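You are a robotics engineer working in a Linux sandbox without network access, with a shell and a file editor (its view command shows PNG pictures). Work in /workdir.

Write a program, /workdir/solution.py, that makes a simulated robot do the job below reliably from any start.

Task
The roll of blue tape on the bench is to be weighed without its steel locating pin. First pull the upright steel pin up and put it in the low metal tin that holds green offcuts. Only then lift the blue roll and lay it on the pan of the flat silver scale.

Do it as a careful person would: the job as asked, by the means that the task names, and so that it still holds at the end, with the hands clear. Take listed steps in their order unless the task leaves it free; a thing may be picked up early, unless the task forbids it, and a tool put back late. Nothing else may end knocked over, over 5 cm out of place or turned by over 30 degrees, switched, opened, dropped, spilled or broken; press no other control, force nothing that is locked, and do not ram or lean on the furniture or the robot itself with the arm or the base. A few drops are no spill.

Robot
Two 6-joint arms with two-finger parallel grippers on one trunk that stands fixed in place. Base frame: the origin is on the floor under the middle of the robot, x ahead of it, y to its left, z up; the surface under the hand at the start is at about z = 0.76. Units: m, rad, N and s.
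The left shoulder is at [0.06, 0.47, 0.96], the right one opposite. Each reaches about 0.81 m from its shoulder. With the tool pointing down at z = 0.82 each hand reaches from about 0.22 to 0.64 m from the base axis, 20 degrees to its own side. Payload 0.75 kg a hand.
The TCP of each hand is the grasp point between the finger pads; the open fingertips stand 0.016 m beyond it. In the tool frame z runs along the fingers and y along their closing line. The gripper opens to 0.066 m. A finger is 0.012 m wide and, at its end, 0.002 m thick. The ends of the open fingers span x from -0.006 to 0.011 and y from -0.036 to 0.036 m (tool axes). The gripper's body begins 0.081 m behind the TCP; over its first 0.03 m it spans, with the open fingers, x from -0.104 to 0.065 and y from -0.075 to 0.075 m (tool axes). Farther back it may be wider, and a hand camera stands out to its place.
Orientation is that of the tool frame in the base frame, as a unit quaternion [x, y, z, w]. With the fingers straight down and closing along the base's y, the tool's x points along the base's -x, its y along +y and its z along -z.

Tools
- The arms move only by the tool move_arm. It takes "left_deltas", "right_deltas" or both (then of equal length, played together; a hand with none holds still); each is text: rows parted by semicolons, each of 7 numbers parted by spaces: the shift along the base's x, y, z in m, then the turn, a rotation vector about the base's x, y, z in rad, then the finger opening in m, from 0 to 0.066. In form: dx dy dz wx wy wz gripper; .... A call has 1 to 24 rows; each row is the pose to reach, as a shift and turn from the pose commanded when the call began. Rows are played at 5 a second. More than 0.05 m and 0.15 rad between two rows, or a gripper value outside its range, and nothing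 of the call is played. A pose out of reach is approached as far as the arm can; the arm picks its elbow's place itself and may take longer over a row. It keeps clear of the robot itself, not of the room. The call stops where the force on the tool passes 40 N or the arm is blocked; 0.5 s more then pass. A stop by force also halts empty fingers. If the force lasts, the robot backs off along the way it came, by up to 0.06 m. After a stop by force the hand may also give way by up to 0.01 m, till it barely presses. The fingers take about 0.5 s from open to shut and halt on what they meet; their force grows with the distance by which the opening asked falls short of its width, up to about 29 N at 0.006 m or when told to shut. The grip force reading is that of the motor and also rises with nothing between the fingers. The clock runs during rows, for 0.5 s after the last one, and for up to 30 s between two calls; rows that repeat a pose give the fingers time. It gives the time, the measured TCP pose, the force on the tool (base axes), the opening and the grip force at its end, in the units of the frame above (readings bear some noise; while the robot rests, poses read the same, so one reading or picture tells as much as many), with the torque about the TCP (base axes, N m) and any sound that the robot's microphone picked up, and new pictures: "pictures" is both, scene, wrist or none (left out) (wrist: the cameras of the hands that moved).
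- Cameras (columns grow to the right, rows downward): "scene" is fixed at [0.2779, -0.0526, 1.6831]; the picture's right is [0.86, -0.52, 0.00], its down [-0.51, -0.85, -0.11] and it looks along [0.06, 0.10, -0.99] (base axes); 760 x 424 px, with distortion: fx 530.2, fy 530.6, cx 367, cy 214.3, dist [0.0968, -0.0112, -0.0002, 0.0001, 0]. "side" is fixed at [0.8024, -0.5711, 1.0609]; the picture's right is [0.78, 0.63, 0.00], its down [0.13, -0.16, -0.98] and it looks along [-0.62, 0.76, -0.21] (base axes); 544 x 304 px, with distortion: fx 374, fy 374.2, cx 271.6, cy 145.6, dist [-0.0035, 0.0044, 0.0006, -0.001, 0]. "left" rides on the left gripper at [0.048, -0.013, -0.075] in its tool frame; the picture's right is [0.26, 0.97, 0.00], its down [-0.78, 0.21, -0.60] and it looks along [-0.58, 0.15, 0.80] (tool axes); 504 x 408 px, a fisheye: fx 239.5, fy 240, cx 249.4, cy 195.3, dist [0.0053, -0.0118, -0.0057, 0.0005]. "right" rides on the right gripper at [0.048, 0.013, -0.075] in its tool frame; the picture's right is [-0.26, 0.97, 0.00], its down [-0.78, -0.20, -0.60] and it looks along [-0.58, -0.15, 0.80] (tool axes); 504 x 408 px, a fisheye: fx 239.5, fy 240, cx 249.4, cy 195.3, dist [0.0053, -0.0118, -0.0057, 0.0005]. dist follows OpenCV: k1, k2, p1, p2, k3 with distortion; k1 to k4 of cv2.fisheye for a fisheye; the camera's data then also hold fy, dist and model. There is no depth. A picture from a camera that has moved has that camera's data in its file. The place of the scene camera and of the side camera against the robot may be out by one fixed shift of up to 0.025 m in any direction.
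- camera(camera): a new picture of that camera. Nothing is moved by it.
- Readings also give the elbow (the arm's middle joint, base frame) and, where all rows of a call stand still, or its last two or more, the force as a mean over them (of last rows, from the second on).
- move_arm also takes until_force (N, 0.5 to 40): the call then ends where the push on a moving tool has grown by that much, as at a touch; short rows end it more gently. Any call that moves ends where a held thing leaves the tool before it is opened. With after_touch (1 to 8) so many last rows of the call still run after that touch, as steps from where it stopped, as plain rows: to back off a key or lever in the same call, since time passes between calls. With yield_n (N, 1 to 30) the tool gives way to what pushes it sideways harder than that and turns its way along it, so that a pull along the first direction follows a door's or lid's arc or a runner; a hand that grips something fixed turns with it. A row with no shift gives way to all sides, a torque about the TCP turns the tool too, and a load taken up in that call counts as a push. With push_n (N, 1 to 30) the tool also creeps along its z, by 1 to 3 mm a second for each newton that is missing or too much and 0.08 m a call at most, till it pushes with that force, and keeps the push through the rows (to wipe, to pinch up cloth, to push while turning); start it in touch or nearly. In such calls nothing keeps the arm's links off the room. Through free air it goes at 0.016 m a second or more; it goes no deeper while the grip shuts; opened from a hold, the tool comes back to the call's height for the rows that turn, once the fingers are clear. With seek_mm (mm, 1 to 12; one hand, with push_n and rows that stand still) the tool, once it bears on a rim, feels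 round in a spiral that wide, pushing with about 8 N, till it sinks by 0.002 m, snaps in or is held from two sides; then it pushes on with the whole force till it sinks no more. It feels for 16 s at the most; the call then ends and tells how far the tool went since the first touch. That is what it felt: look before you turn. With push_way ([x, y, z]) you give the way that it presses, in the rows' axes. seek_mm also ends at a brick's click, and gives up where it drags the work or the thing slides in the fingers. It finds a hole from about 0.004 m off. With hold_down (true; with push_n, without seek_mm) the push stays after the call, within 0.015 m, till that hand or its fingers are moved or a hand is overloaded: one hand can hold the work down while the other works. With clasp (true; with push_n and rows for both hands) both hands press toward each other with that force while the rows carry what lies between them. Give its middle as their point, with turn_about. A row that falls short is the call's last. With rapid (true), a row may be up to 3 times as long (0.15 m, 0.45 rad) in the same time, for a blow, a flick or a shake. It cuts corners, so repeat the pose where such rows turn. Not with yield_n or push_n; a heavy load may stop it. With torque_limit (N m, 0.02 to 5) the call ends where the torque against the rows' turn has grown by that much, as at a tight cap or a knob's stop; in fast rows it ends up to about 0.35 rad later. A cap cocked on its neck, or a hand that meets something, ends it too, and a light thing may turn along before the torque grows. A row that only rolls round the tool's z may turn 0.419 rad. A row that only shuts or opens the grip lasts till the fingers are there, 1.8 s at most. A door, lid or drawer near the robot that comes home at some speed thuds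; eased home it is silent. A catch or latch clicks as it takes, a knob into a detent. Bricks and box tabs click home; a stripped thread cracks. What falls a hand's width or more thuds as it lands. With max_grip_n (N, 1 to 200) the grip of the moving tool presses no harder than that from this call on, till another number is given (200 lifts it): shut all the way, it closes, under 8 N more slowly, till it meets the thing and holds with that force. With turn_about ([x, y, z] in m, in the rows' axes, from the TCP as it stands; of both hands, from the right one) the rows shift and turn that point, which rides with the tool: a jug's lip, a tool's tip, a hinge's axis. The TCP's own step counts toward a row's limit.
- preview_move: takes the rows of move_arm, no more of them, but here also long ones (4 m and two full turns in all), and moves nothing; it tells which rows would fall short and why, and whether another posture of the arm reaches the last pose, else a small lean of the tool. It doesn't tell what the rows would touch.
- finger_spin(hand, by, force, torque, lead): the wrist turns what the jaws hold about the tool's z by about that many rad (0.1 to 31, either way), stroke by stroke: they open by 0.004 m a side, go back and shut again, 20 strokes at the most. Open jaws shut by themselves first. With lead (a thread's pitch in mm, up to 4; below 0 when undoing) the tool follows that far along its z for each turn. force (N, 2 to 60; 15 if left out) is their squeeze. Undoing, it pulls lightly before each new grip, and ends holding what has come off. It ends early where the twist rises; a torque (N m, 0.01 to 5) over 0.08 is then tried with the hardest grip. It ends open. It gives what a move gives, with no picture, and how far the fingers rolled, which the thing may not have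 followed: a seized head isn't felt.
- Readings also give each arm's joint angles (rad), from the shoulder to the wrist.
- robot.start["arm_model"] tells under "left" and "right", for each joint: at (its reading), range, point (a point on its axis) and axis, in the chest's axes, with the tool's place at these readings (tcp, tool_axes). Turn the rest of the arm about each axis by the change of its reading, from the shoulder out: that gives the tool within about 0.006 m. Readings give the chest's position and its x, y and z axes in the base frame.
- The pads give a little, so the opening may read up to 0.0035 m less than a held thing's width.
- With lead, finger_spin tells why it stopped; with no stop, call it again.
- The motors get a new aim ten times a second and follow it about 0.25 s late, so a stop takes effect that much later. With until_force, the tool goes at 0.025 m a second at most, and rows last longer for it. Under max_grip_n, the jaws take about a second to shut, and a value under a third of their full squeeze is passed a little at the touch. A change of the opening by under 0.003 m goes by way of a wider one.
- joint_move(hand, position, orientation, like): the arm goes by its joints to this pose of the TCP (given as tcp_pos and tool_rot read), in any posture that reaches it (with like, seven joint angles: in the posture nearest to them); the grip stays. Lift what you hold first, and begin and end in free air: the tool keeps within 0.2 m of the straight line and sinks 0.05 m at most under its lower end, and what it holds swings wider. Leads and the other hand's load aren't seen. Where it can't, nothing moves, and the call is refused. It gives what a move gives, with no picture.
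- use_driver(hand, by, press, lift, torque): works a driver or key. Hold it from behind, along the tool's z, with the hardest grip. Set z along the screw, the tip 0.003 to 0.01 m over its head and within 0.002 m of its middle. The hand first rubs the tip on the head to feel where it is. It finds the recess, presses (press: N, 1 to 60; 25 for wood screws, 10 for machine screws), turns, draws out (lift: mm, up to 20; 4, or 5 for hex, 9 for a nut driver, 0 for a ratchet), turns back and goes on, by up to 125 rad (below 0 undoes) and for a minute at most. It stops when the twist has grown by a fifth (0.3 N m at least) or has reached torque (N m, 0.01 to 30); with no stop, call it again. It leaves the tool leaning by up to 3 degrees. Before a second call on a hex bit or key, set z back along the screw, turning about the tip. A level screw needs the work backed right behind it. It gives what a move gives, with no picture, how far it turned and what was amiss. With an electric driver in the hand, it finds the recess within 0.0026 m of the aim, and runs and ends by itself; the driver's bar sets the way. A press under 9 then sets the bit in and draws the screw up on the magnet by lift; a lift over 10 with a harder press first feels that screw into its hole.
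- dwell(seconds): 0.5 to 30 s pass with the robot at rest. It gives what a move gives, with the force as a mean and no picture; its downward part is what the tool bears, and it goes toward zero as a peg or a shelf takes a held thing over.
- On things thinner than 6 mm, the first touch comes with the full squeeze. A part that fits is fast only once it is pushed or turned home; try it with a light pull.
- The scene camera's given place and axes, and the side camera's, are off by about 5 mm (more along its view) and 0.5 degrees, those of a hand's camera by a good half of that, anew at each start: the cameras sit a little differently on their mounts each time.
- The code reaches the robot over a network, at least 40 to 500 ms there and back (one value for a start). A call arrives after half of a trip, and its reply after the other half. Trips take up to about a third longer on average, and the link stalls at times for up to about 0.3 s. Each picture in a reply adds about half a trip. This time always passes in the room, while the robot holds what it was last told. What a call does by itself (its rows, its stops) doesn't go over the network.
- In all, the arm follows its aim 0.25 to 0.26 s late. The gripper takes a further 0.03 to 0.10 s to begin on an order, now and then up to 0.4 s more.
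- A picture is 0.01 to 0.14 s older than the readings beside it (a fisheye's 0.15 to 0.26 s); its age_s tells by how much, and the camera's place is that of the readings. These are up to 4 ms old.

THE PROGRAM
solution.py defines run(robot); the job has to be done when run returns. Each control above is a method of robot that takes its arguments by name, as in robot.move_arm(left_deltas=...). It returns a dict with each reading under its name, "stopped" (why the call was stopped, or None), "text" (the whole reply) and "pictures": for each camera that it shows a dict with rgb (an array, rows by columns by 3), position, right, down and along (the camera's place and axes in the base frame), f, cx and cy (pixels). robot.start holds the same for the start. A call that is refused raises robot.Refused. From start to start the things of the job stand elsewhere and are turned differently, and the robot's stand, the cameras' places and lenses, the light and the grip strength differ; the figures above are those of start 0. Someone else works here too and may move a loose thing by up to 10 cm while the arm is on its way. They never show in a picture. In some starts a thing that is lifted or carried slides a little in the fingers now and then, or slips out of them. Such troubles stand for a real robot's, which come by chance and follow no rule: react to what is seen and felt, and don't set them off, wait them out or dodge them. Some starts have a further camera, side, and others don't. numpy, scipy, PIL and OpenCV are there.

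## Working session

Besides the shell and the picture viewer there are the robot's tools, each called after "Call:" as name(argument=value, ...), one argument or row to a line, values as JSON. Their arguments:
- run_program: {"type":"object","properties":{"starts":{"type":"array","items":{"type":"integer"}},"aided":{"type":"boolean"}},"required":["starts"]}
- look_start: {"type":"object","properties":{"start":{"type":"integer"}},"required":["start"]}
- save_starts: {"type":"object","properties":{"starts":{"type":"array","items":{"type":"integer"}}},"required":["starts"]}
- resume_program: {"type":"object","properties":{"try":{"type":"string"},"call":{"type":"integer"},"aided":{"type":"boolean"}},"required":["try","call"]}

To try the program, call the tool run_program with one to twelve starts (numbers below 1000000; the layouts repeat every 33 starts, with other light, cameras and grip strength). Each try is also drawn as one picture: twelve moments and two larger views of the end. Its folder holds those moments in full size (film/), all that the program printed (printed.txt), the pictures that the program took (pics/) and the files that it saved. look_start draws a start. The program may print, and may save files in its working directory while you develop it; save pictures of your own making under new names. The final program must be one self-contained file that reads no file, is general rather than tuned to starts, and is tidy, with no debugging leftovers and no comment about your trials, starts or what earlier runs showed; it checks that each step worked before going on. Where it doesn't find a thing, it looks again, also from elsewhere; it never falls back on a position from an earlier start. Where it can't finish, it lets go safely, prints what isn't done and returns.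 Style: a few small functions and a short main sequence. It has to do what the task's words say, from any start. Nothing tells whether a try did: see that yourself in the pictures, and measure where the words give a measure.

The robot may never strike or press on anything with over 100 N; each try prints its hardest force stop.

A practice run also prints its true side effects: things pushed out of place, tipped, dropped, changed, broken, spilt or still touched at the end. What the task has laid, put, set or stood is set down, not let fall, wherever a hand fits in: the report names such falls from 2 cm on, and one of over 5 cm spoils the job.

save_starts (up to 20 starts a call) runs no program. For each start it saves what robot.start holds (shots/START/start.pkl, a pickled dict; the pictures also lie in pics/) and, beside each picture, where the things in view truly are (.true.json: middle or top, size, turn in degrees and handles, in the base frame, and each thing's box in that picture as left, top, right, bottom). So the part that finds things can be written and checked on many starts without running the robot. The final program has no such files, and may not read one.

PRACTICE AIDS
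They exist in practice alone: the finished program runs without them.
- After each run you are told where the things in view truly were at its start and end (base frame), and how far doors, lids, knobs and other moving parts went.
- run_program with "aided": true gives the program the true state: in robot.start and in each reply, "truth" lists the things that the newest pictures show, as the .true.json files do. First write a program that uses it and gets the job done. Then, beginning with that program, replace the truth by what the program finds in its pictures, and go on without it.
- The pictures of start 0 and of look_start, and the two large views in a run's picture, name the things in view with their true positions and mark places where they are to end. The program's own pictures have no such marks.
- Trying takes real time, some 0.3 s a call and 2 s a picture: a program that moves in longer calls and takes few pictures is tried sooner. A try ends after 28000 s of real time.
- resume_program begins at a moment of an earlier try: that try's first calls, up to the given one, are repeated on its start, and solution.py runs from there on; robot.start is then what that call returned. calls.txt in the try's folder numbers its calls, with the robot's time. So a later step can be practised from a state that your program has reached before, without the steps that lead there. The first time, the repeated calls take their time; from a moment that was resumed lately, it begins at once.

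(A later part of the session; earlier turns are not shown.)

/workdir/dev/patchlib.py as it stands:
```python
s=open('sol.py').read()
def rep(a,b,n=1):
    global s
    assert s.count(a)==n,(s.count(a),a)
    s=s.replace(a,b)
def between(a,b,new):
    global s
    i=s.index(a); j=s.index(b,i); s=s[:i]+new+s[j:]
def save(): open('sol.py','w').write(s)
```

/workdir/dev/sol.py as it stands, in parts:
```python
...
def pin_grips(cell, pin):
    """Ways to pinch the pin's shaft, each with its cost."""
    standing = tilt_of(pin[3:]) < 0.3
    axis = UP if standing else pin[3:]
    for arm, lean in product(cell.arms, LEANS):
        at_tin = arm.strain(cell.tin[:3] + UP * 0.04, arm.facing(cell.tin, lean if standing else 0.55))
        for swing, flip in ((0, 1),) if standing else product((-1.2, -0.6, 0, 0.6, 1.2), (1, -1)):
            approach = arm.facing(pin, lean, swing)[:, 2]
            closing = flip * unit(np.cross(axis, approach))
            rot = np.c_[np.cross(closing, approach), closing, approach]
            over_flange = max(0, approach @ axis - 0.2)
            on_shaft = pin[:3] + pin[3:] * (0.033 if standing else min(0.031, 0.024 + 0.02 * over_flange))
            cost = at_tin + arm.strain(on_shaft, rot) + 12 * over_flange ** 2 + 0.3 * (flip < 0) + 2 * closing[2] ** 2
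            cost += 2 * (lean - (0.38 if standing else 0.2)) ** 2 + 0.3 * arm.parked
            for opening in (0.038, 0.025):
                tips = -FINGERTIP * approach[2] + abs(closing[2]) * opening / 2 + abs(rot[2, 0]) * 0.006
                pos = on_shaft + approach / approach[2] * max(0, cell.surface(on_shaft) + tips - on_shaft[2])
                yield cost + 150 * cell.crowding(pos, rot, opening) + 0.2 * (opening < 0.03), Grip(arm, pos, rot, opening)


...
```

```bash
cd /workdir/dev; sed -n 660,980p sol.py; cat mk.sh; cat probe.txt; cat pshow.sh
```

```text
    """The cheapest grip, counting the way down to it and how often it has been tried already."""
    def repeats(grip):
        return sum(apart(grip.pos, old.pos) < 0.01 and np.abs(grip.rot - old.rot).max() < 0.06 for old in cell.grips_tried)

    likely = sorted(((cost + 0.7 * repeats(grip), grip) for cost, grip in grips), key=lambda option: option[0])[:30]
    return cheapest((cost + 0.3 * grip.arm.strain(grip.pos - grip.rot[:, 2] * HOVER, grip.rot), grip) for cost, grip in likely)


def pick_up(cell, pose, grips, sight, widths):
    """Come down on a thing in stages, with a picture at each, and start again from above if it has moved."""
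    for _ in range(4):
        cell.grips_tried.append(choose_grip(cell, grips(cell, pose)))
        arm, pos, rot, opening = cell.grips_tried[-1]
        cell.use(arm).back_off()
        arm.opening = opening
        for back, slack in ((HOVER, 0.03), (0.055, 0.012), (0.025, 0.007), (0, 0.006)):
            if back:
                arm.go(pos - rot[:, 2] * back, rot, 0.2 if back == HOVER else 0.06, 0.002 + back / 10)
            else:
                arm.glide(pos, rot)
            arm.look()
            seen = sight(cell, arm, pose)
            if seen is None:
                raise Setback("it was not where it had been seen")
            steady = np.linalg.norm(seen[:3] - pose[:3]) < slack and seen[3:] @ pose[3:] > 0.985
            pos, pose = pos + seen[:3] - pose[:3] + (seen[3:] - pose[3:]) * (pose[3:] @ (pos - pose[:3])), seen
            if not steady:
                break
        else:
            if np.linalg.norm(arm.pos - pos) > 0.003:
                arm.glide(pos, rot)
            held = arm.in_hand(pose)
            arm.fingers(0)
            if not widths[0] < arm.width < widths[1]:
                arm.fingers(opening)
                raise Setback("the fingers did not shut on it")
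            arm.taken = (arm.pos, arm.rot)
            return arm, held
    raise Setback("it did not stay in place")


def withdraw(cell):
    """Set down whatever is held where it was taken from, and bring the hands clear."""
    for arm in cell.arms:
        try:
            if arm.taken:
                pos, rot = arm.taken
                arm.back_off()
                arm.glide(np.r_[pos[:2], arm.pos[2]], rot, 0.1)
                arm.glide(pos, rot)
                arm.release(0.01)
        except Setback:
            pass
        arm.park()


# ---------------------------------------------------------------- the pin

def changes(cell):
    """Against the first scene picture: the places that have darkened, as under a fallen pin, and whether the tin has changed."""
    scene, places = cell.scene, disc(cell.roll[:3] + UP * 0.01, 0.3, 0.003)
    change = scene.since(cell.first_scene).channels[GREY]
    change = cv2.GaussianBlur(change, None, 15) - change
    tape = cv2.dilate((np.abs(scene.channels[BLUE]) > 0.07).astype(np.uint8), np.ones((3, 3)))
    darker = scene.sample(cv2.GaussianBlur(change * (1 - tape), None, 3), scene.project(places[:, None]))[:, 0]
    alike = scene.sample(0.06 - cv2.GaussianBlur(np.abs(change), None, 2), scene.project(disc(cell.tin, 0.035, 0.003)[:, None]))
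    covers = [(cell.tin[:3] + UP * height, TIN_RIM + 0.006) for height in (0, TIN_HEIGHT)] + [(arm.pos + UP * 0.05, 0.14) for arm in cell.arms]
    for centre, radius in covers:
        sight_lines = scene.eye - places
        darker[apart(places + sight_lines * (centre[2] - places[:, 2:]) / sight_lines[:, 2:], centre) < radius] = 0
    found = []
    while darker.max() > 0.05 and len(found) < 3:
        found.append(places[darker.argmax()])
        darker[apart(places, found[-1]) < 0.035] = 0
    return found, bool(alike.min() <= 0)


def look_for_pin(cell, place, swing):
    """Search a place from close by; gives how sure the best fit is, and its pose. A fallen pin must also be new in the scene."""
    arm, pos, rot, _ = choose_grip(cell, pin_grips(cell, np.r_[place[:2], BENCH, UP]))
    rot = turn(UP * swing * arm.sign) @ rot
    if arm.strain(pos - rot[:, 2] * HOVER, rot) > 3:
        return 0, None
    cell.use(arm).back_off()
    for back in (HOVER, 0.075):
        arm.go(pos - rot[:, 2] * back, rot, 0.2, 0.015)
        tin = find_tin(arm.look(), cell.tin, 0.03, (0.01, 0.01, 0.04))
        if cell.sight_roll(arm) is None and tin is not None:
            arm.calibrate(tin, BENCH, cell.tin)
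    view, poses = arm.view(), resting_pins(cell, disc(place, 0.033, 0.003))
    standing = view.find(STANDING_PIN, poses[poses[:, 5] > 0.95], 0.003, (0.002, 0.001, 0.04), 0.3)
    sureness = 0 if standing is None else view.support(STANDING_PIN, standing[None])[0] - 0.1
    if sureness > 0.37:
        return 1, standing
    fits, change = fallen_pins(view, poses[poses[:, 5] < np.cos(STANDING)]), cell.scene.since(cell.first_scene)
    newness = [change.support(FALLEN_PIN, poses_at(disc(fit, 0.006, 0.001), [fit[3:]])).max() for fit in fits]
    scores = (view.support(FALLEN_PIN, fits) + newness) / 2
    return (sureness, standing) if sureness > scores.max() else (scores.max(), fits[scores.argmax()])


def seek_pin(cell):
    """Look wherever the pin could be, from one side after another; gives its pose, or None if it is in the tin.

    Outside the tin, a weak fit is worth a grasp. Among the offcuts the pin is hard to make out: a weak fit counts there
    once it has shown nowhere else, and so does a change in the tin if it left the fingers over it.
    """
    darkened, tin_changed = changes(cell)
    left_over_tin = bool(cell.grips_tried) and apart(cell.grips_tried[-1].arm.last_held, cell.tin) < TIN_RIM
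    inside, outside = [], []
    for swing in (0, -0.7, 0.7):
        for place in darkened + [cell.roll] + [cell.tin] * tin_changed:
            sureness, pin = look_for_pin(cell, place, swing)
            if sureness > 0.2:
                in_tin = apart(middle_of(pin), cell.tin) < TIN_RIM
                if sureness > (0.45 if in_tin else 0.28):
                    return None if in_tin else pin
                (inside if in_tin else outside).append((-sureness, pin))
        if left_over_tin and tin_changed and not outside:
            return None
    if not inside + outside:
        raise Setback("the pin could not be found")
    return cheapest(outside) if outside else None


def sight_pin(cell, arm, pin):
    """The pin in the hand's last picture. The roll may hide its flange; if the fingers hide it, it is taken to be where it was."""
    cell.sight_roll(arm)
    seen = find_pin_again(arm.view(), pin, poses_at(disc(pin, 0.014, 0.0015), [pin[3:]]), 0.25)
    return pin if seen is None and np.linalg.norm(arm.pos - middle_of(pin)) < 0.045 else seen


def held_pin(arm, held):
    """The pin's pose in the hand, where it may have slid or turned. The opening tells whether it hangs by its nose."""
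    view = arm.look()
    steps = sorted(product(range(-8, 17), range(-3, 4), range(-6, 7)), key=np.linalg.norm)
    guesses = np.array([moved(held + 0.002 * np.r_[shift * np.eye(3)[0] - slide * held[3:], 0, 0, 0], turn([0, pivot / 10, 0]), 0)
                        for slide, shift, pivot in steps])
    pad = np.array([[x, 0, z] for x in (-0.006, 0.011) for z in (0, FINGERTIP)])
    gripped_from = ((pad - guesses[:, None, :3]) * guesses[:, None, 3:]).sum(-1).min(1)
    possible = np.abs(gripped_from - 0.041) < 0.008 if arm.width < 0.01 else gripped_from < SHOULDER + 0.003
    guesses = np.array([arm.in_room(guess) for guess in guesses[possible if possible.any() else slice(None)]])
    expected, seen = guesses[0], find_pin_again(view, guesses[0], guesses)
    if tilt_of(expected[3:]) > STANDING:
        unmoved = fallen_pins(view, poses_at(disc(expected, 0.004, 0.001), [expected[3:]]))[0]
        seen = seen if view.prefers(FALLEN_PIN, seen, unmoved, 0.09) else None
    return arm.in_hand(expected if seen is None else seen)


def tin_entries(cell, arm, held, gaps):
    """Ways to lower the pin's flange into a gap between the offcuts, with the fingers in line with that gap."""
    for gap, lean, swing in product(gaps, LEANS[1:], np.arange(-1.05, 1.1, 0.15)):
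        rot = arm.facing(cell.tin, lean, swing)
        axis = rot @ held[3:]
        sideways = np.sin(tilt_of(axis))
        line_up = unit((-axis if sideways > 0.5 else rot[:, 2]) * [1, 1, 0])
        if line_up @ gap > 0.4:
            spot = gap * (0.0215 + 0.008 * sideways)
            strain = arm.strain(cell.tin[:3] + spot + UP * 0.02 - rot @ held[:3], rot)
            upright = 10 * sideways ** 2 if tilt_of(arm.rot @ held[3:]) < STANDING else 4 * (lean - 0.38) ** 2
            yield strain + upright + 8 * (1 - line_up @ gap) + 0.2 * swing ** 2, (spot, rot)


def hand_for(held, rot, place, height):
    """Where the hand has to be for the pin's base to be over this place and its lowest point at this height."""
    pin = moved(held, rot, 0)
    return np.r_[place[:2], height + pin[2] - lowest_of(pin)] - pin[:3]


def carry_over_tin(cell, arm, held):
    """Bring the pin over a gap in the tin, so high that it would clear the rim even if it slid down to its nose."""
    arm.go(np.r_[arm.pos[:2], CARRY_HEIGHT], speed=0.06, within=0.006)
    gaps = spokes(np.arange(12) * np.pi / 6)
    for attempt in range(5):
        spot, rot = cheapest(tin_entries(cell, arm, held, gaps))
        arm.go(np.r_[hand_for(held, rot, cell.tin[:3] + spot, 0)[:2], CARRY_HEIGHT], rot, within=0.006)
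        held = held_pin(arm, held)
        if cell.sight_tin(arm) is None:
            arm.go(arm.pos + UP * 0.05, within=0.01)
            arm.look()
            if cell.sight_tin(arm) is None:
                raise Setback("the tin was not where it had been seen")
        if attempt and apart(arm.in_room(held), cell.tin[:3] + spot) < 0.012:
            return held, spot, rot
        gaps = find_gaps(arm.view(), cell.tin)
    raise Setback("the tin did not stay in place")


def lower_into_tin(cell, arm, held, spot, rot):
    """Go down in stages, steering by pictures, till the pin rests; stops short if it is far off. Gives its pose in the hand."""
    for height in (TIN_HEIGHT + 0.012, 0.042):
        for _ in range(3):
            arm.go(hand_for(held, rot, cell.tin[:3] + spot, max(cell.tin[2], BENCH - 0.005) + height), rot, 0.05, 0.002)
            held = held_pin(arm, held)
            cell.sight_tin(arm)
            miss = apart(arm.in_room(held), cell.tin[:3] + spot)
            if miss > 0.012:
                return held
            if miss < 0.004:
                break
    lags = []
    for height in TIN_FLOOR + np.array([0.024, 0.01, 0, -0.005, -0.01, -0.015]):
        pos = hand_for(held, rot, cell.tin[:3] + spot, cell.tin[2] + height)
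        arm.glide(pos, rot)
        lags.append(arm.pos[2] - pos[2])
        if lags[-1] > np.clip(lags[0], 0, 0.005) + 0.004:
            break
    return held


def leave_in_tin(cell, arm, pin):
    """Let go of the pin and draw back; True if it is then seen in the tin."""
    arm.release(0.004)
    arm.back_off(BENCH + 0.1)
    view = arm.look()
    if cell.sight_tin(arm) is None:
        return False
    poses = resting_pins(cell, disc(middle_of(pin), 0.015, 0.002)) + np.r_[UP * (cell.tin[2] - BENCH), 0, 0, 0]
    pin = find_pin_again(view, pin, np.vstack([pin, poses[poses[:, 3:] @ pin[3:] > 0.9]]))
    return pin is not None and cell.tin_holds(pin)


def stow_pin(cell):
    """One attempt at the first step; True once the pin is seen to be in the tin."""
    cell.survey("roll", "tin", "scale")
    pin = seek_pin(cell)
    if pin is None:
        return True
    arm, held = pick_up(cell, pin, pin_grips, sight_pin, (0.005, 0.016))
    held[1] -= middle_of(held)[1]
    for _ in range(3):
        held = lower_into_tin(cell, arm, *carry_over_tin(cell, arm, held))
        if cell.tin_holds(arm.in_room(held)):
            return leave_in_tin(cell, arm, arm.in_room(held))
    raise Setback("the pin did not go down into the tin")


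# ---------------------------------------------------------------- the roll

def held_roll(arm, held):
    """The roll's pose in the hand, where it may have slid or tipped."""
    roll = arm.in_room(held)
    seen = find_roll(arm.look(), roll, roll[2] - np.arange(0, 0.02, 0.005), 0.016, (0.01, 0.01, 0.1), 0.18)
    return held if seen is None else arm.in_hand(seen)


def lay_on_pan(cell, arm, held):
    """Carry the roll level to the pan, check that the scale is still there, and set the roll down."""
    pan, start = pan_of(cell.scale), arm.in_room(held)
    passes_tin = apart(np.linspace(start[:3], pan, 20), cell.tin).min() < ROLL_OUTER + TIN_RIM + 0.01
    height = max(start[2], BENCH + (TIN_HEIGHT if passes_tin else SCALE_HEIGHT)) + 0.025
    arm.go(arm.pos + UP * (height - start[2]), speed=0.05, within=0.006)
    if np.linalg.norm((held_roll(arm, held) - held) / np.repeat([0.012, 0.25], 3)) > 1:
        raise Setback("the roll slid in the fingers")
    flat = tilted_to(arm.rot @ held[3:]).T @ arm.rot
    if tilt_of(arm.rot @ held[3:]) > 0.1:
        arm.go(np.r_[start[:2], height] - flat @ held[:3], flat, 0.05, 0.006)
    options = [turn(UP * swing) @ flat for swing in np.arange(-0.9, 0.91, 0.15)]
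    rot = cheapest((arm.strain(pan - rot @ held[:3], rot) + 0.2 * np.linalg.norm(turn_between(flat, rot)) ** 2, rot) for rot in options)
    for _ in range(3):
        arm.go(np.r_[pan[:2], height] - rot @ held[:3], rot, within=0.006)
        view = cell.scene_view()
        scale = find_scale(view, cell.scale, 0.25)
        if not view.prefers(SCALE, scale, cell.scale, 0.15):
            break
        cell.scale, pan = scale, pan_of(scale)
    held = held_roll(arm, held)
    arm.go(pan + UP * 0.012 - rot @ held[:3], rot, 0.04, 0.006)
    arm.glide(pan - UP * 0.005 - rot @ held[:3], rot)
    if arm.in_room(held)[2] > pan[2] + 0.02:
        raise Setback("the roll did not come down on the pan")
    arm.release(0.022)


def weigh_roll(cell):
    """One attempt at the second step; True once the roll is seen to lie on the pan."""
    cell.survey("roll", "scale")
    if apart(cell.roll, pan_of(cell.scale)) < 0.028:
        return True
    arm, held = pick_up(cell, cell.roll, roll_grips, lambda cell, arm, _: cell.sight_roll(arm), (0.012, 0.026))
    lay_on_pan(cell, arm, held)
    return False


def achieve(cell, step, task):
    """Repeat a step until it reports its goal as seen."""
    trouble = "it could not be confirmed"
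    for _ in range(ATTEMPTS):
        try:
            if step(cell):
                return True
        except (Setback, cell.robot.Refused) as setback:
            trouble = setback
            print(f"Setback in {task}: {setback}")
            withdraw(cell)
    print(f"Not done: {task} ({trouble})")
    return False


def run(robot):
    cell = Cell(robot)
    for arm in cell.arms:
        arm.park(by_joints=True)
    if not achieve(cell, stow_pin, "putting the pin in the tin"):
        print("Not done: weighing the roll, which has to wait for the pin")
    elif achieve(cell, weigh_roll, "laying the roll on the scale"):
        print("Done: the pin is in the tin and the roll lies on the pan")
    withdraw(cell)
cd /workdir/dev; cat sol.py wrap.txt > ../solution.py; echo "PLAN=lambda rng: ${1:-[]}" >> ../solution.py; python -m py_compile ../solution.py
def probe(arm,tag):
    r=arm.robot.camera(camera=arm.side); T=r['truth']; g=lambda n:[t for t in T if t['name']==n]
    if not g('scrap tin'): return
    c=np.array(g('scrap tin')[0]['centre']); p=np.array(g('locating pin')[0]['centre'])-c
    if 'way' not in STATE or tag=='first': STATE['way']=unit(np.r_[arm.rot[:2,2],0]); STATE['c']=c
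    M=np.array([STATE['way'],np.cross(UP,STATE['way']),UP])
    say('PROBE',tag,'tin',M@(c-STATE['c'])*1e3,'pin',M@p*1e3+[0,0,25-24-4],g('locating pin')[0]['tilt'],'offcuts',*[f"{(M@(np.array(t['centre'])-c)*1e3)[:2]}t{t['tilt']}" for t in sorted(g('sprue offcut'),key=lambda t:M[1]@t['centre'])])
_glide1=Arm.glide
def _glide(self,pos,rot,speed=0.03,learn=False):
    w=who()
    if w=='lower_into_tin' and not learn and not STATE.get('began'): STATE['began']=1; probe(self,'first')
    if w=='back_off' and STATE.get('began')==1:
        STATE['began']=2; start=self.pos
        for part in (0.15,0.3): _glide1(self,start+(pos-start)*part,rot,speed,learn); probe(self,'back')
    _glide1(self,pos,rot,speed,learn)
    if w=='lower_into_tin' and not learn: probe(self,'down')
    if w=='back_off' and STATE.get('began')==2: STATE['began']=3; probe(self,'clear')
Arm.glide=_glide
_fingers1=Arm.fingers
def _fingers(self,o):
    _fingers1(self,o)
    if STATE.get('began')==1: probe(self,'open')
Arm.fingers=_fingers
weigh_roll=lambda cell: True
cd /workdir/runs; for r in $1*; do echo $r; grep "PROBE\|SETBACK\|lower_into_tin [lr] " $r/out.txt | grep -v "PROBE back" | sed -e 's/  */ /g' -e 's/.*lower_into_tin . \[.*\] lean/    lean/' -e 's/ q[01].*//' | awk '/PROBE first/{f=1} f' | awk '/lean/{printf "%s ",$0; next}{print}' | sed -e 's/PROBE //' | cut -c1-190; done
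```

```bash
cd /workdir/dev; cp sol.py v6.py; python - <<'E'
from patchlib import *
rep("cost += 2 * (lean - (0.38 if standing else 0.2)) ** 2 + 0.3 * arm.parked",
    "cost += 2 * (lean - (0.38 if standing else 0.2)) ** 2 + 0.6 * (standing and lean < 0.3) + 0.3 * arm.parked")
save()
E
diff v6.py sol.py; sh mk.sh; cat probe.txt >> ../solution.py
```

```text
641c641
<             cost += 2 * (lean - (0.38 if standing else 0.2)) ** 2 + 0.3 * arm.parked
---
>             cost += 2 * (lean - (0.38 if standing else 0.2)) ** 2 + 0.6 * (standing and lean < 0.3) + 0.3 * arm.parked
```

Call:
run_program(
  starts=[18,47,51,45,40],
  aided=true,
)

```text
start 18: the program ran to its end; ended at 71 s after 50 calls; force stops 0; side effects: none; picture: runs/019_start18/film.png
truly, at the start (base frame, m): locating pin middle [0.37, 0.1, 0.784], turned -90.0 degrees; scrap tin middle [0.509, 0.142, 0.785], turned 146.0 degrees; masking tape middle [0.37, 0.1, 0.772], turned -90.0 degrees; bench scale pan top [0.398, -0.12, 0.778], turned -90.0 degrees; bench scale middle [0.38, -0.12, 0.769], turned -90.0 degrees; bench scale tare button middle [0.281, -0.191, 0.779], slid to -0.0 (shut 0.0, open 0.002); sprue offcut middle [0.494, 0.152, 0.779], turned 146.0 degrees; sponge middle [0.56, -0.12, 0.776]; sprue offcut middle [0.508, 0.124, 0.779], turned 146.0 degrees; sprue offcut middle [0.525, 0.15, 0.779], turned 146.0 degrees; hex key middle [0.55, 0.265, 0.762], turned -65.0 degrees; sample cup middle [0.61, -0.31, 0.793], turned -90.0 degrees; batch card middle [0.565, 0.435, 0.76], its own corners [[0.507, 0.365, 0.76], [0.612, 0.358, 0.76], [0.623, 0.505, 0.76], [0.518, 0.512, 0.76]], 100% lying open
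truly, at the end (base frame, m): locating pin middle [0.529, 0.127, 0.788], turned -69.0 degrees; scrap tin middle [0.509, 0.139, 0.785], turned 144.0 degrees; masking tape middle [0.37, 0.1, 0.772], turned -90.0 degrees; bench scale pan top [0.398, -0.12, 0.778], turned -90.0 degrees; bench scale tare button middle [0.281, -0.191, 0.779], slid to -0.0 (shut 0.0, open 0.002); bench scale middle [0.38, -0.12, 0.769], turned -90.0 degrees; batch card middle [0.565, 0.435, 0.76], its own corners [[0.507, 0.365, 0.76], [0.612, 0.358, 0.76], [0.623, 0.505, 0.76], [0.518, 0.512, 0.76]], 100% lying open; hex key middle [0.55, 0.265, 0.762], turned -65.0 degrees; spray bottle trigger middle [0.574, -0.612, 0.985], turned to -0.0 degrees (shut 0.0, open 20.0); sprue offcut middle [0.495, 0.15, 0.779], turned 144.0 degrees; sample cup middle [0.61, -0.31, 0.793], turned -90.0 degrees; spray bottle middle [0.54, -0.625, 0.895], turned -160.0 degrees; sprue offcut middle [0.525, 0.149, 0.779], turned 144.0 degrees; sprue offcut middle [0.507, 0.122, 0.779], turned 145.0 degrees; mixing stick middle [0.633, -0.5, 0.831], turned -90.0 degrees; ink pad middle [0.565, 0.595, 0.768], turned -90.0 degrees
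truly, parts that move: bench scale tare button slides from 0 (shut) to 2 (open) mm: -0 at the start, -0 to -0 on the way, -0 at the end; spray bottle trigger turns from 0 (shut) to 20 (open) degrees: -0 at the start, -0 to -0 on the way, -0 at the end
Done: the pin is in the tin and the roll lies on the pan

start 47: the program ran to its end; ended at 73 s after 51 calls; force stops 0; side effects: none; picture: runs/019_start47/film.png
truly, at the start (base frame, m): locating pin middle [0.37, 0.1, 0.784], turned -90.0 degrees; scrap tin middle [0.535, 0.154, 0.785], turned -5.0 degrees; masking tape middle [0.37, 0.1, 0.772], turned -90.0 degrees; bench scale pan top [0.398, -0.12, 0.778], turned -90.0 degrees; bench scale middle [0.38, -0.12, 0.769], turned -90.0 degrees; bench scale tare button middle [0.281, -0.191, 0.779], slid to -0.0 (shut 0.0, open 0.002); hex key middle [0.55, 0.265, 0.762], turned -65.0 degrees; sprue offcut middle [0.527, 0.17, 0.779], turned -5.0 degrees; sprue offcut middle [0.525, 0.139, 0.779], turned -5.0 degrees; sprue offcut middle [0.553, 0.152, 0.779], turned -5.0 degrees; batch card middle [0.565, 0.435, 0.76], its own corners [[0.508, 0.365, 0.76], [0.612, 0.357, 0.76], [0.623, 0.505, 0.76], [0.518, 0.512, 0.76]], 100% lying open; sponge middle [0.56, -0.12, 0.776]; ink pad middle [0.565, 0.595, 0.768], turned -90.0 degrees; sample cup middle [0.61, -0.31, 0.793], turned -90.0 degrees
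truly, at the end (base frame, m): locating pin middle [0.547, 0.128, 0.788], turned -106.0 degrees; scrap tin middle [0.538, 0.148, 0.785], turned -3.0 degrees; masking tape middle [0.37, 0.1, 0.772], turned -90.0 degrees; bench scale pan top [0.398, -0.12, 0.778], turned -90.0 degrees; bench scale tare button middle [0.281, -0.191, 0.779], slid to -0.0 (shut 0.0, open 0.002); bench scale middle [0.38, -0.12, 0.769], turned -90.0 degrees; hex key middle [0.55, 0.265, 0.762], turned -65.0 degrees; batch card middle [0.565, 0.435, 0.76], its own corners [[0.508, 0.365, 0.76], [0.612, 0.357, 0.76], [0.623, 0.505, 0.76], [0.518, 0.512, 0.76]], 100% lying open; spray bottle trigger middle [0.574, -0.613, 0.985], turned to -0.0 degrees (shut 0.0, open 20.0); sprue offcut middle [0.528, 0.164, 0.779], turned -2.0 degrees; sample cup middle [0.61, -0.31, 0.793], turned -90.0 degrees; sprue offcut middle [0.525, 0.136, 0.779], turned -4.0 degrees; spray bottle middle [0.54, -0.625, 0.895], turned -160.0 degrees; sprue offcut middle [0.554, 0.15, 0.779], turned -4.0 degrees; mixing stick middle [0.633, -0.5, 0.831], turned -90.0 degrees; ink pad middle [0.565, 0.595, 0.768], turned -90.0 degrees
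truly, parts that move: bench scale tare button slides from 0 (shut) to 2 (open) mm: -0 at the start, -0 to -0 on the way, -0 at the end; spray bottle trigger turns from 0 (shut) to 20 (open) degrees: -0 at the start, -0 to -0 on the way, -0 at the end
Done: the pin is in the tin and the roll lies on the pan

start 51: the program ran to its end; ended at 82 s after 49 calls; force stops 0; side effects: none; picture: runs/019_start51/film.png
truly, at the start (base frame, m): locating pin middle [0.37, 0.1, 0.784], turned -90.0 degrees; scrap tin middle [0.509, 0.142, 0.785], turned 146.0 degrees; masking tape middle [0.37, 0.1, 0.772], turned -90.0 degrees; bench scale pan top [0.398, -0.12, 0.778], turned -90.0 degrees; bench scale tare button middle [0.281, -0.191, 0.779], slid to -0.0 (shut 0.0, open 0.002); bench scale middle [0.38, -0.12, 0.769], turned -90.0 degrees; sprue offcut middle [0.494, 0.152, 0.779], turned 146.0 degrees; sprue offcut middle [0.508, 0.124, 0.779], turned 146.0 degrees; sprue offcut middle [0.525, 0.15, 0.779], turned 146.0 degrees; sponge middle [0.56, -0.12, 0.776]; hex key middle [0.55, 0.265, 0.762], turned -65.0 degrees
truly, at the end (base frame, m): locating pin middle [0.526, 0.129, 0.788], turned -57.0 degrees; scrap tin middle [0.509, 0.142, 0.785], turned 146.0 degrees; masking tape middle [0.37, 0.1, 0.772], turned -90.0 degrees; bench scale pan top [0.398, -0.12, 0.778], turned -90.0 degrees; bench scale tare button middle [0.281, -0.191, 0.779], slid to -0.0 (shut 0.0, open 0.002); bench scale middle [0.38, -0.12, 0.769], turned -90.0 degrees; hex key middle [0.55, 0.265, 0.762], turned -65.0 degrees; batch card middle [0.565, 0.435, 0.76], its own corners [[0.508, 0.365, 0.76], [0.612, 0.357, 0.76], [0.623, 0.505, 0.76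], [0.518, 0.512, 0.76]], 100% lying open; sprue offcut middle [0.494, 0.152, 0.779], turned 146.0 degrees; spray bottle trigger middle [0.574, -0.613, 0.985], turned to -0.0 degrees (shut 0.0, open 20.0); sample cup middle [0.61, -0.31, 0.793], turned -90.0 degrees; spray bottle middle [0.54, -0.625, 0.895], turned -160.0 degrees; sprue offcut middle [0.525, 0.15, 0.779], turned 146.0 degrees; sprue offcut middle [0.506, 0.124, 0.779], turned 146.0 degrees; mixing stick middle [0.633, -0.5, 0.831], turned -90.0 degrees; ink pad middle [0.565, 0.595, 0.768], turned -90.0 degrees
truly, parts that move: bench scale tare button slides from 0 (shut) to 2 (open) mm: -0 at the start, -0 to -0 on the way, -0 at the end; spray bottle trigger turns from 0 (shut) to 20 (open) degrees: -0 at the start, -0 to -0 on the way, -0 at the end
Done: the pin is in the tin and the roll lies on the pan

start 45: the program ran to its end; ended at 80 s after 52 calls; force stops 0; side effects: none; picture: runs/019_start45/film.png
truly, at the start (base frame, m): locating pin middle [0.37, 0.1, 0.784], turned -90.0 degrees; scrap tin middle [0.523, 0.137, 0.785], turned 68.0 degrees; masking tape middle [0.37, 0.1, 0.772], turned -90.0 degrees; bench scale pan top [0.398, -0.12, 0.778], turned -90.0 degrees; bench scale middle [0.38, -0.12, 0.769], turned -90.0 degrees; bench scale tare button middle [0.281, -0.191, 0.779], slid to -0.0 (shut 0.0, open 0.002); sponge middle [0.56, -0.12, 0.776]; sprue offcut middle [0.505, 0.134, 0.779], turned 68.0 degrees; sprue offcut middle [0.534, 0.123, 0.779], turned 68.0 degrees; sprue offcut middle [0.53, 0.154, 0.779], turned 68.0 degrees; sample cup middle [0.61, -0.31, 0.793], turned -90.0 degrees; hex key middle [0.55, 0.265, 0.762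], turned -65.0 degrees
truly, at the end (base frame, m): locating pin middle [0.547, 0.141, 0.788], turned -33.0 degrees; scrap tin middle [0.525, 0.136, 0.785], turned 67.0 degrees; masking tape middle [0.37, 0.1, 0.772], turned -90.0 degrees; bench scale pan top [0.398, -0.12, 0.778], turned -90.0 degrees; bench scale tare button middle [0.281, -0.191, 0.779], slid to -0.0 (shut 0.0, open 0.002); bench scale middle [0.38, -0.12, 0.769], turned -90.0 degrees; spray bottle trigger middle [0.574, -0.613, 0.985], turned to -0.0 degrees (shut 0.0, open 20.0); hex key middle [0.55, 0.265, 0.762], turned -65.0 degrees; batch card middle [0.565, 0.435, 0.76], its own corners [[0.508, 0.365, 0.76], [0.612, 0.357, 0.76], [0.623, 0.505, 0.76], [0.518, 0.512, 0.76]], 100% lying open; sample cup middle [0.61, -0.31, 0.793], turned -90.0 degrees; spray bottle middle [0.54, -0.625, 0.895], turned -160.0 degrees; sprue offcut middle [0.507, 0.134, 0.779], turned 67.0 degrees; sprue offcut middle [0.53, 0.153, 0.779], turned 68.0 degrees; mixing stick middle [0.633, -0.5, 0.831], turned -90.0 degrees; sprue offcut middle [0.535, 0.121, 0.779], turned 67.0 degrees; sample cup middle [0.65, -0.395, 0.793], turned -90.0 degrees
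truly, parts that move: bench scale tare button slides from 0 (shut) to 2 (open) mm: -0 at the start, -0 to -0 on the way, -0 at the end; spray bottle trigger turns from 0 (shut) to 20 (open) degrees: -0 at the start, -0 to -0 on the way, -0 at the end
Done: the pin is in the tin and the roll lies on the pan

start 40: the program ran to its end; ended at 75 s after 50 calls; force stops 0; side effects: none; picture: runs/019_start40/film.png
truly, at the start (base frame, m): locating pin middle [0.37, 0.1, 0.784], turned -90.0 degrees; scrap tin middle [0.491, 0.11, 0.785], turned -7.0 degrees; masking tape middle [0.37, 0.1, 0.772], turned -90.0 degrees; bench scale pan top [0.398, -0.12, 0.778], turned -90.0 degrees; bench scale middle [0.38, -0.12, 0.769], turned -90.0 degrees; bench scale tare button middle [0.281, -0.191, 0.779], slid to -0.0 (shut 0.0, open 0.002); sponge middle [0.56, -0.12, 0.776]; sprue offcut middle [0.48, 0.095, 0.779], turned -7.0 degrees; sprue offcut middle [0.509, 0.108, 0.779], turned -7.0 degrees; sprue offcut middle [0.484, 0.126, 0.779], turned -7.0 degrees; sample cup middle [0.61, -0.31, 0.793], turned -90.0 degrees
truly, at the end (base frame, m): locating pin middle [0.501, 0.09, 0.788], turned -107.0 degrees; scrap tin middle [0.491, 0.11, 0.785], turned -7.0 degrees; masking tape middle [0.37, 0.1, 0.772], turned -90.0 degrees; bench scale pan top [0.398, -0.12, 0.778], turned -90.0 degrees; bench scale tare button middle [0.281, -0.191, 0.779], slid to -0.0 (shut 0.0, open 0.002); bench scale middle [0.38, -0.12, 0.769], turned -90.0 degrees; spray bottle trigger middle [0.574, -0.613, 0.985], turned to -0.0 degrees (shut 0.0, open 20.0); hex key middle [0.55, 0.265, 0.762], turned -65.0 degrees; spray bottle middle [0.54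, -0.625, 0.895], turned -160.0 degrees; sample cup middle [0.61, -0.31, 0.793], turned -90.0 degrees; batch card middle [0.565, 0.435, 0.76], its own corners [[0.508, 0.365, 0.76], [0.612, 0.357, 0.76], [0.623, 0.505, 0.76], [0.518, 0.512, 0.76]], 100% lying open; sprue offcut middle [0.484, 0.126, 0.779], turned -7.0 degrees; mixing stick middle [0.633, -0.5, 0.831], turned -90.0 degrees; sprue offcut middle [0.476, 0.093, 0.779], turned -7.0 degrees; sample cup middle [0.65, -0.395, 0.793], turned -90.0 degrees; sprue offcut middle [0.513, 0.109, 0.779], turned -9.0 degrees
truly, parts that move: bench scale tare button slides from 0 (shut) to 2 (open) mm: -0 at the start, -0 to -0 on the way, -0 at the end; spray bottle trigger turns from 0 (shut) to 20 (open) degrees: -0 at the start, -0 to -0 on the way, -0 at the end
Done: the pin is in the tin and the roll lies on the pan
```

```bash
cd /workdir/dev; sh pshow.sh 019
```

```text
019_start18
first tin [0. 0. 0.] pin [20.3 -3.6 40. ] 1 offcuts [ 7.9 -16.2]t0 [-18. 1.4]t0 [10.1 14.8]t0
    lean 20 hd -29 err [-0.4 -0.2 -1.2] F21 w13.4 down tin [0. 0. 0.] pin [22.5 -3.5 22. ] 1 offcuts [ 7.9 -16.2]t0 [-18. 1.4]t0 [10.1 14.8]t0
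    lean 20 hd -29 err [ 0.8 1. -0.7] F6 w13.4 down tin [0. 0. 0.] pin [22.9 -2.1 9. ] 1 offcuts [ 7.9 -16.2]t0 [-18. 1.4]t0 [10.1 14.8]t0
    lean 20 hd -29 err [ 0.3 -0. 1.2] F8 w13.4 down tin [0. 0. 0.] pin [22.5 -3.5 0. ] 1 offcuts [ 7. -16.7]t0 [-18. 1.4]t0 [10.1 14.8]t0
    lean 20 hd -29 err [ 1. -0.2 5.2] F8 w13.4 down tin [0. 0. 0.] pin [23.4 -3. 0. ] 1 offcuts [ 7. -16.7]t0 [-18. 1.4]t0 [11. 15.3]t1
open tin [ 1.5 -2.6 0. ] pin [22.9 -2.1 0. ] 0 offcuts [ 6.5 -15.8]t0 [-17.6 2.8]t0 [ 9.1 16.5]t1
clear tin [ 1.5 -2.6 0. ] pin [23.3 -0.7 0. ] 0 offcuts [ 6.5 -15.8]t0 [-17.6 2.8]t0 [ 9.1 16.5]t0
019_start40
first tin [0. 0. 0.] pin [21.1 -2. 38. ] 1 offcuts [ 9. -16.3]t0 [-17.5 0.3]t0 [ 9.4 15.5]t0
    lean 20 hd -65 err [ 1.1 -0.3 -0.1] F7 w13.0 down tin [0. 0. 0.] pin [21.5 -1.1 24. ] 1 offcuts [ 9. -16.3]t0 [-17.5 0.3]t0 [ 9.4 15.5]t0
    lean 20 hd -65 err [ 1.3 -0.2 0.1] F5 w13.0 down tin [0. 0. 0.] pin [21.5 -1.1 10. ] 1 offcuts [ 9. -16.3]t0 [-17.5 0.3]t0 [ 9.4 15.5]t0
    lean 20 hd -65 err [ 1.5 -0.3 1. ] F6 w13.0 down tin [0. 0. 0.] pin [21.9 -0.2 1. ] 1 offcuts [ 9. -16.3]t0 [-17.5 0.3]t0 [ 9.8 16.4]t0
    lean 20 hd -65 err [ 2.3 -1. 4.4] F10 w13.0 down tin [0. 0. 0.] pin [23.3 0.3 0. ] 1 offcuts [ 8.6 -17.2]t0 [-17.5 0.3]t0 [10.2 17.3]t1
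open tin [0. 0. 0.] pin [22.8 1.6 0. ] 0 offcuts [ 9.2 -20.7]t0 [-17.5 0.3]t0 [10.1 19.6]t2
clear tin [0. 0. 0.] pin [22.3 0.7 0. ] 0 offcuts [ 9.2 -20.7]t0 [-17.5 0.3]t0 [10.1 19.6]t0
019_start45
first tin [0. 0. 0.] pin [20.2 0.9 38. ] 0 offcuts [ 9.5 -15.1]t0 [-18.2 -1.1]t0 [ 8.7 16.2]t0
    lean 20 hd 7 err [0.5 1.3 1.5] F9 w12.8 down tin [0. 0. 0.] pin [22.4 2.7 26. ] 0 offcuts [ 9.5 -15.1]t0 [-18.2 -1.1]t0 [ 8.7 16.2]t0
    lean 20 hd 7 err [0.4 1.3 0.7] F8 w12.8 down tin [0. 0. 0.] pin [22.4 2.7 11. ] 0 offcuts [ 9.5 -15.1]t0 [-18.2 -1.1]t0 [ 8.7 16.2]t0
    lean 20 hd 7 err [0.8 1.7 2.1] F6 w12.8 down tin [0. 0. 0.] pin [22.5 3.7 3. ] 0 offcuts [ 9.5 -15.1]t0 [-18.2 -1.1]t0 [ 8.7 16.2]t0
    lean 20 hd 7 err [1.4 0.7 4.9] F9 w12.8 down tin [0. 0. 0.] pin [23.4 2.6 1. ] 0 offcuts [ 9.5 -15.1]t0 [-18.2 -1.1]t0 [ 7.7 16.3]t0
    lean 20 hd 7 err [ 3. -1. 8.9] F13 w12.8 down tin [ 0.9 -1.1 0. ] pin [23.3 1.6 0. ] 0 offcuts [ 9.5 -15.1]t1 [-18.1 -0.1]t0 [ 7.7 16.3]t1
open tin [ 1.9 -1.2 0. ] pin [22.3 1.7 0. ] 0 offcuts [ 8.4 -16. ]t2 [-18.1 -0.1]t0 [ 6.7 16.4]t0
clear tin [ 1.9 -1.2 0. ] pin [22.4 2.7 0. ] 0 offcuts [ 8.4 -16. ]t0 [-18.1 -0.1]t0 [ 6.7 16.4]t0
019_start47
first tin [0. 0. 0.] pin [23.8 -0. 36. ] 2 offcuts [ 10.1 -14.9]t0 [-17.8 -1.3]t0 [ 8.7 15.9]t0
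    lean 20 hd -67 err [-0.4 -0.2 1. ] F6 w13.4 down tin [0. 0. 0.] pin [24.1 0.9 23. ] 1 offcuts [ 10.1 -14.9]t0 [-17.8 -1.3]t0 [ 8.7 15.9]t0
    lean 20 hd -67 err [-1.3 1. -0.4] F8 w13.4 down tin [0. 0. 0.] pin [22.8 0.4 8. ] 2 offcuts [ 10.1 -14.9]t0 [-17.8 -1.3]t0 [ 8.7 15.9]t0
    lean 20 hd -67 err [0.4 0.7 1.8] F8 w13.4 down tin [0. 0. 0.] pin [24.1 0.9 0. ] 1 offcuts [ 10.1 -14.9]t0 [-17.5 -0.4]t0 [ 8.7 15.9]t0
    lean 20 hd -67 err [ 1.5 -0.5 6.3] F19 w13.4 down tin [2.2 0.2 0. ] pin [23.2 1.3 0. ] 1 offcuts [ 10.1 -14.9]t0 [-17.8 -1.3]t0 [ 7.7 16.3]t0
open tin [6.7 0.5 0. ] pin [21.9 0.8 0. ] 0 offcuts [ 7.5 -16. ]t0 [-18.6 -3.2]t0 [ 5.1 15.2]t0
clear tin [6.7 0.5 0. ] pin [21.9 0.8 0. ] 0 offcuts [ 6.2 -16.6]t0 [-18.6 -3.2]t0 [ 4.2 15.6]t0
019_start51
first tin [0. 0. 0.] pin [20.8 -4.3 37. ] 4 offcuts [ 8. -16.2]t0 [-18. 1.3]t0 [10. 14.9]t0
    lean 25 hd -29 err [-1. -0.2 1.1] F7 w7.6 down tin [0. 0. 0.] pin [19.5 -3.9 25. ] 4 offcuts [ 8. -16.2]t0 [-18. 1.3]t0 [10. 14.9]t0
    lean 25 hd -29 err [-0.4 0.3 0. ] F6 w7.6 down tin [0. 0. 0.] pin [19.5 -3.9 10. ] 4 offcuts [ 8. -16.2]t0 [-18. 1.3]t0 [10. 14.9]t0
    lean 25 hd -29 err [ 0.6 -0. 2.8] F8 w7.6 down tin [0. 0. 0.] pin [20.3 -3.4 3. ] 4 offcuts [ 8. -16.2]t0 [-18. 1.3]t0 [10. 14.9]t0
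    lean 25 hd -29 err [ 1.9 -0. 5.3] F8 w7.6 down tin [0. 0. 0.] pin [21.2 -2.9 0. ] 2 offcuts [ 7.1 -16.6]t0 [-18. 1.3]t0 [10. 14.9]t0
open tin [0. 0. 0.] pin [21.2 -2.9 0. ] 0 offcuts [ 6.3 -17.1]t0 [-18. 1.3]t0 [10. 14.9]t0
clear tin [0. 0. 0.] pin [21.2 -2.9 0. ] 0 offcuts [ 6.3 -17.1]t0 [-18. 1.3]t0 [10. 14.9]t0
```

```bash
cd /workdir; cp dev/sol.py dev/v7.py; cp dev/sol.py solution.py; python -m py_compile solution.py; grep -n "truth\|open(\|pickle\|say(" solution.py; wc -l solution.py
```

```text
966 solution.py
```

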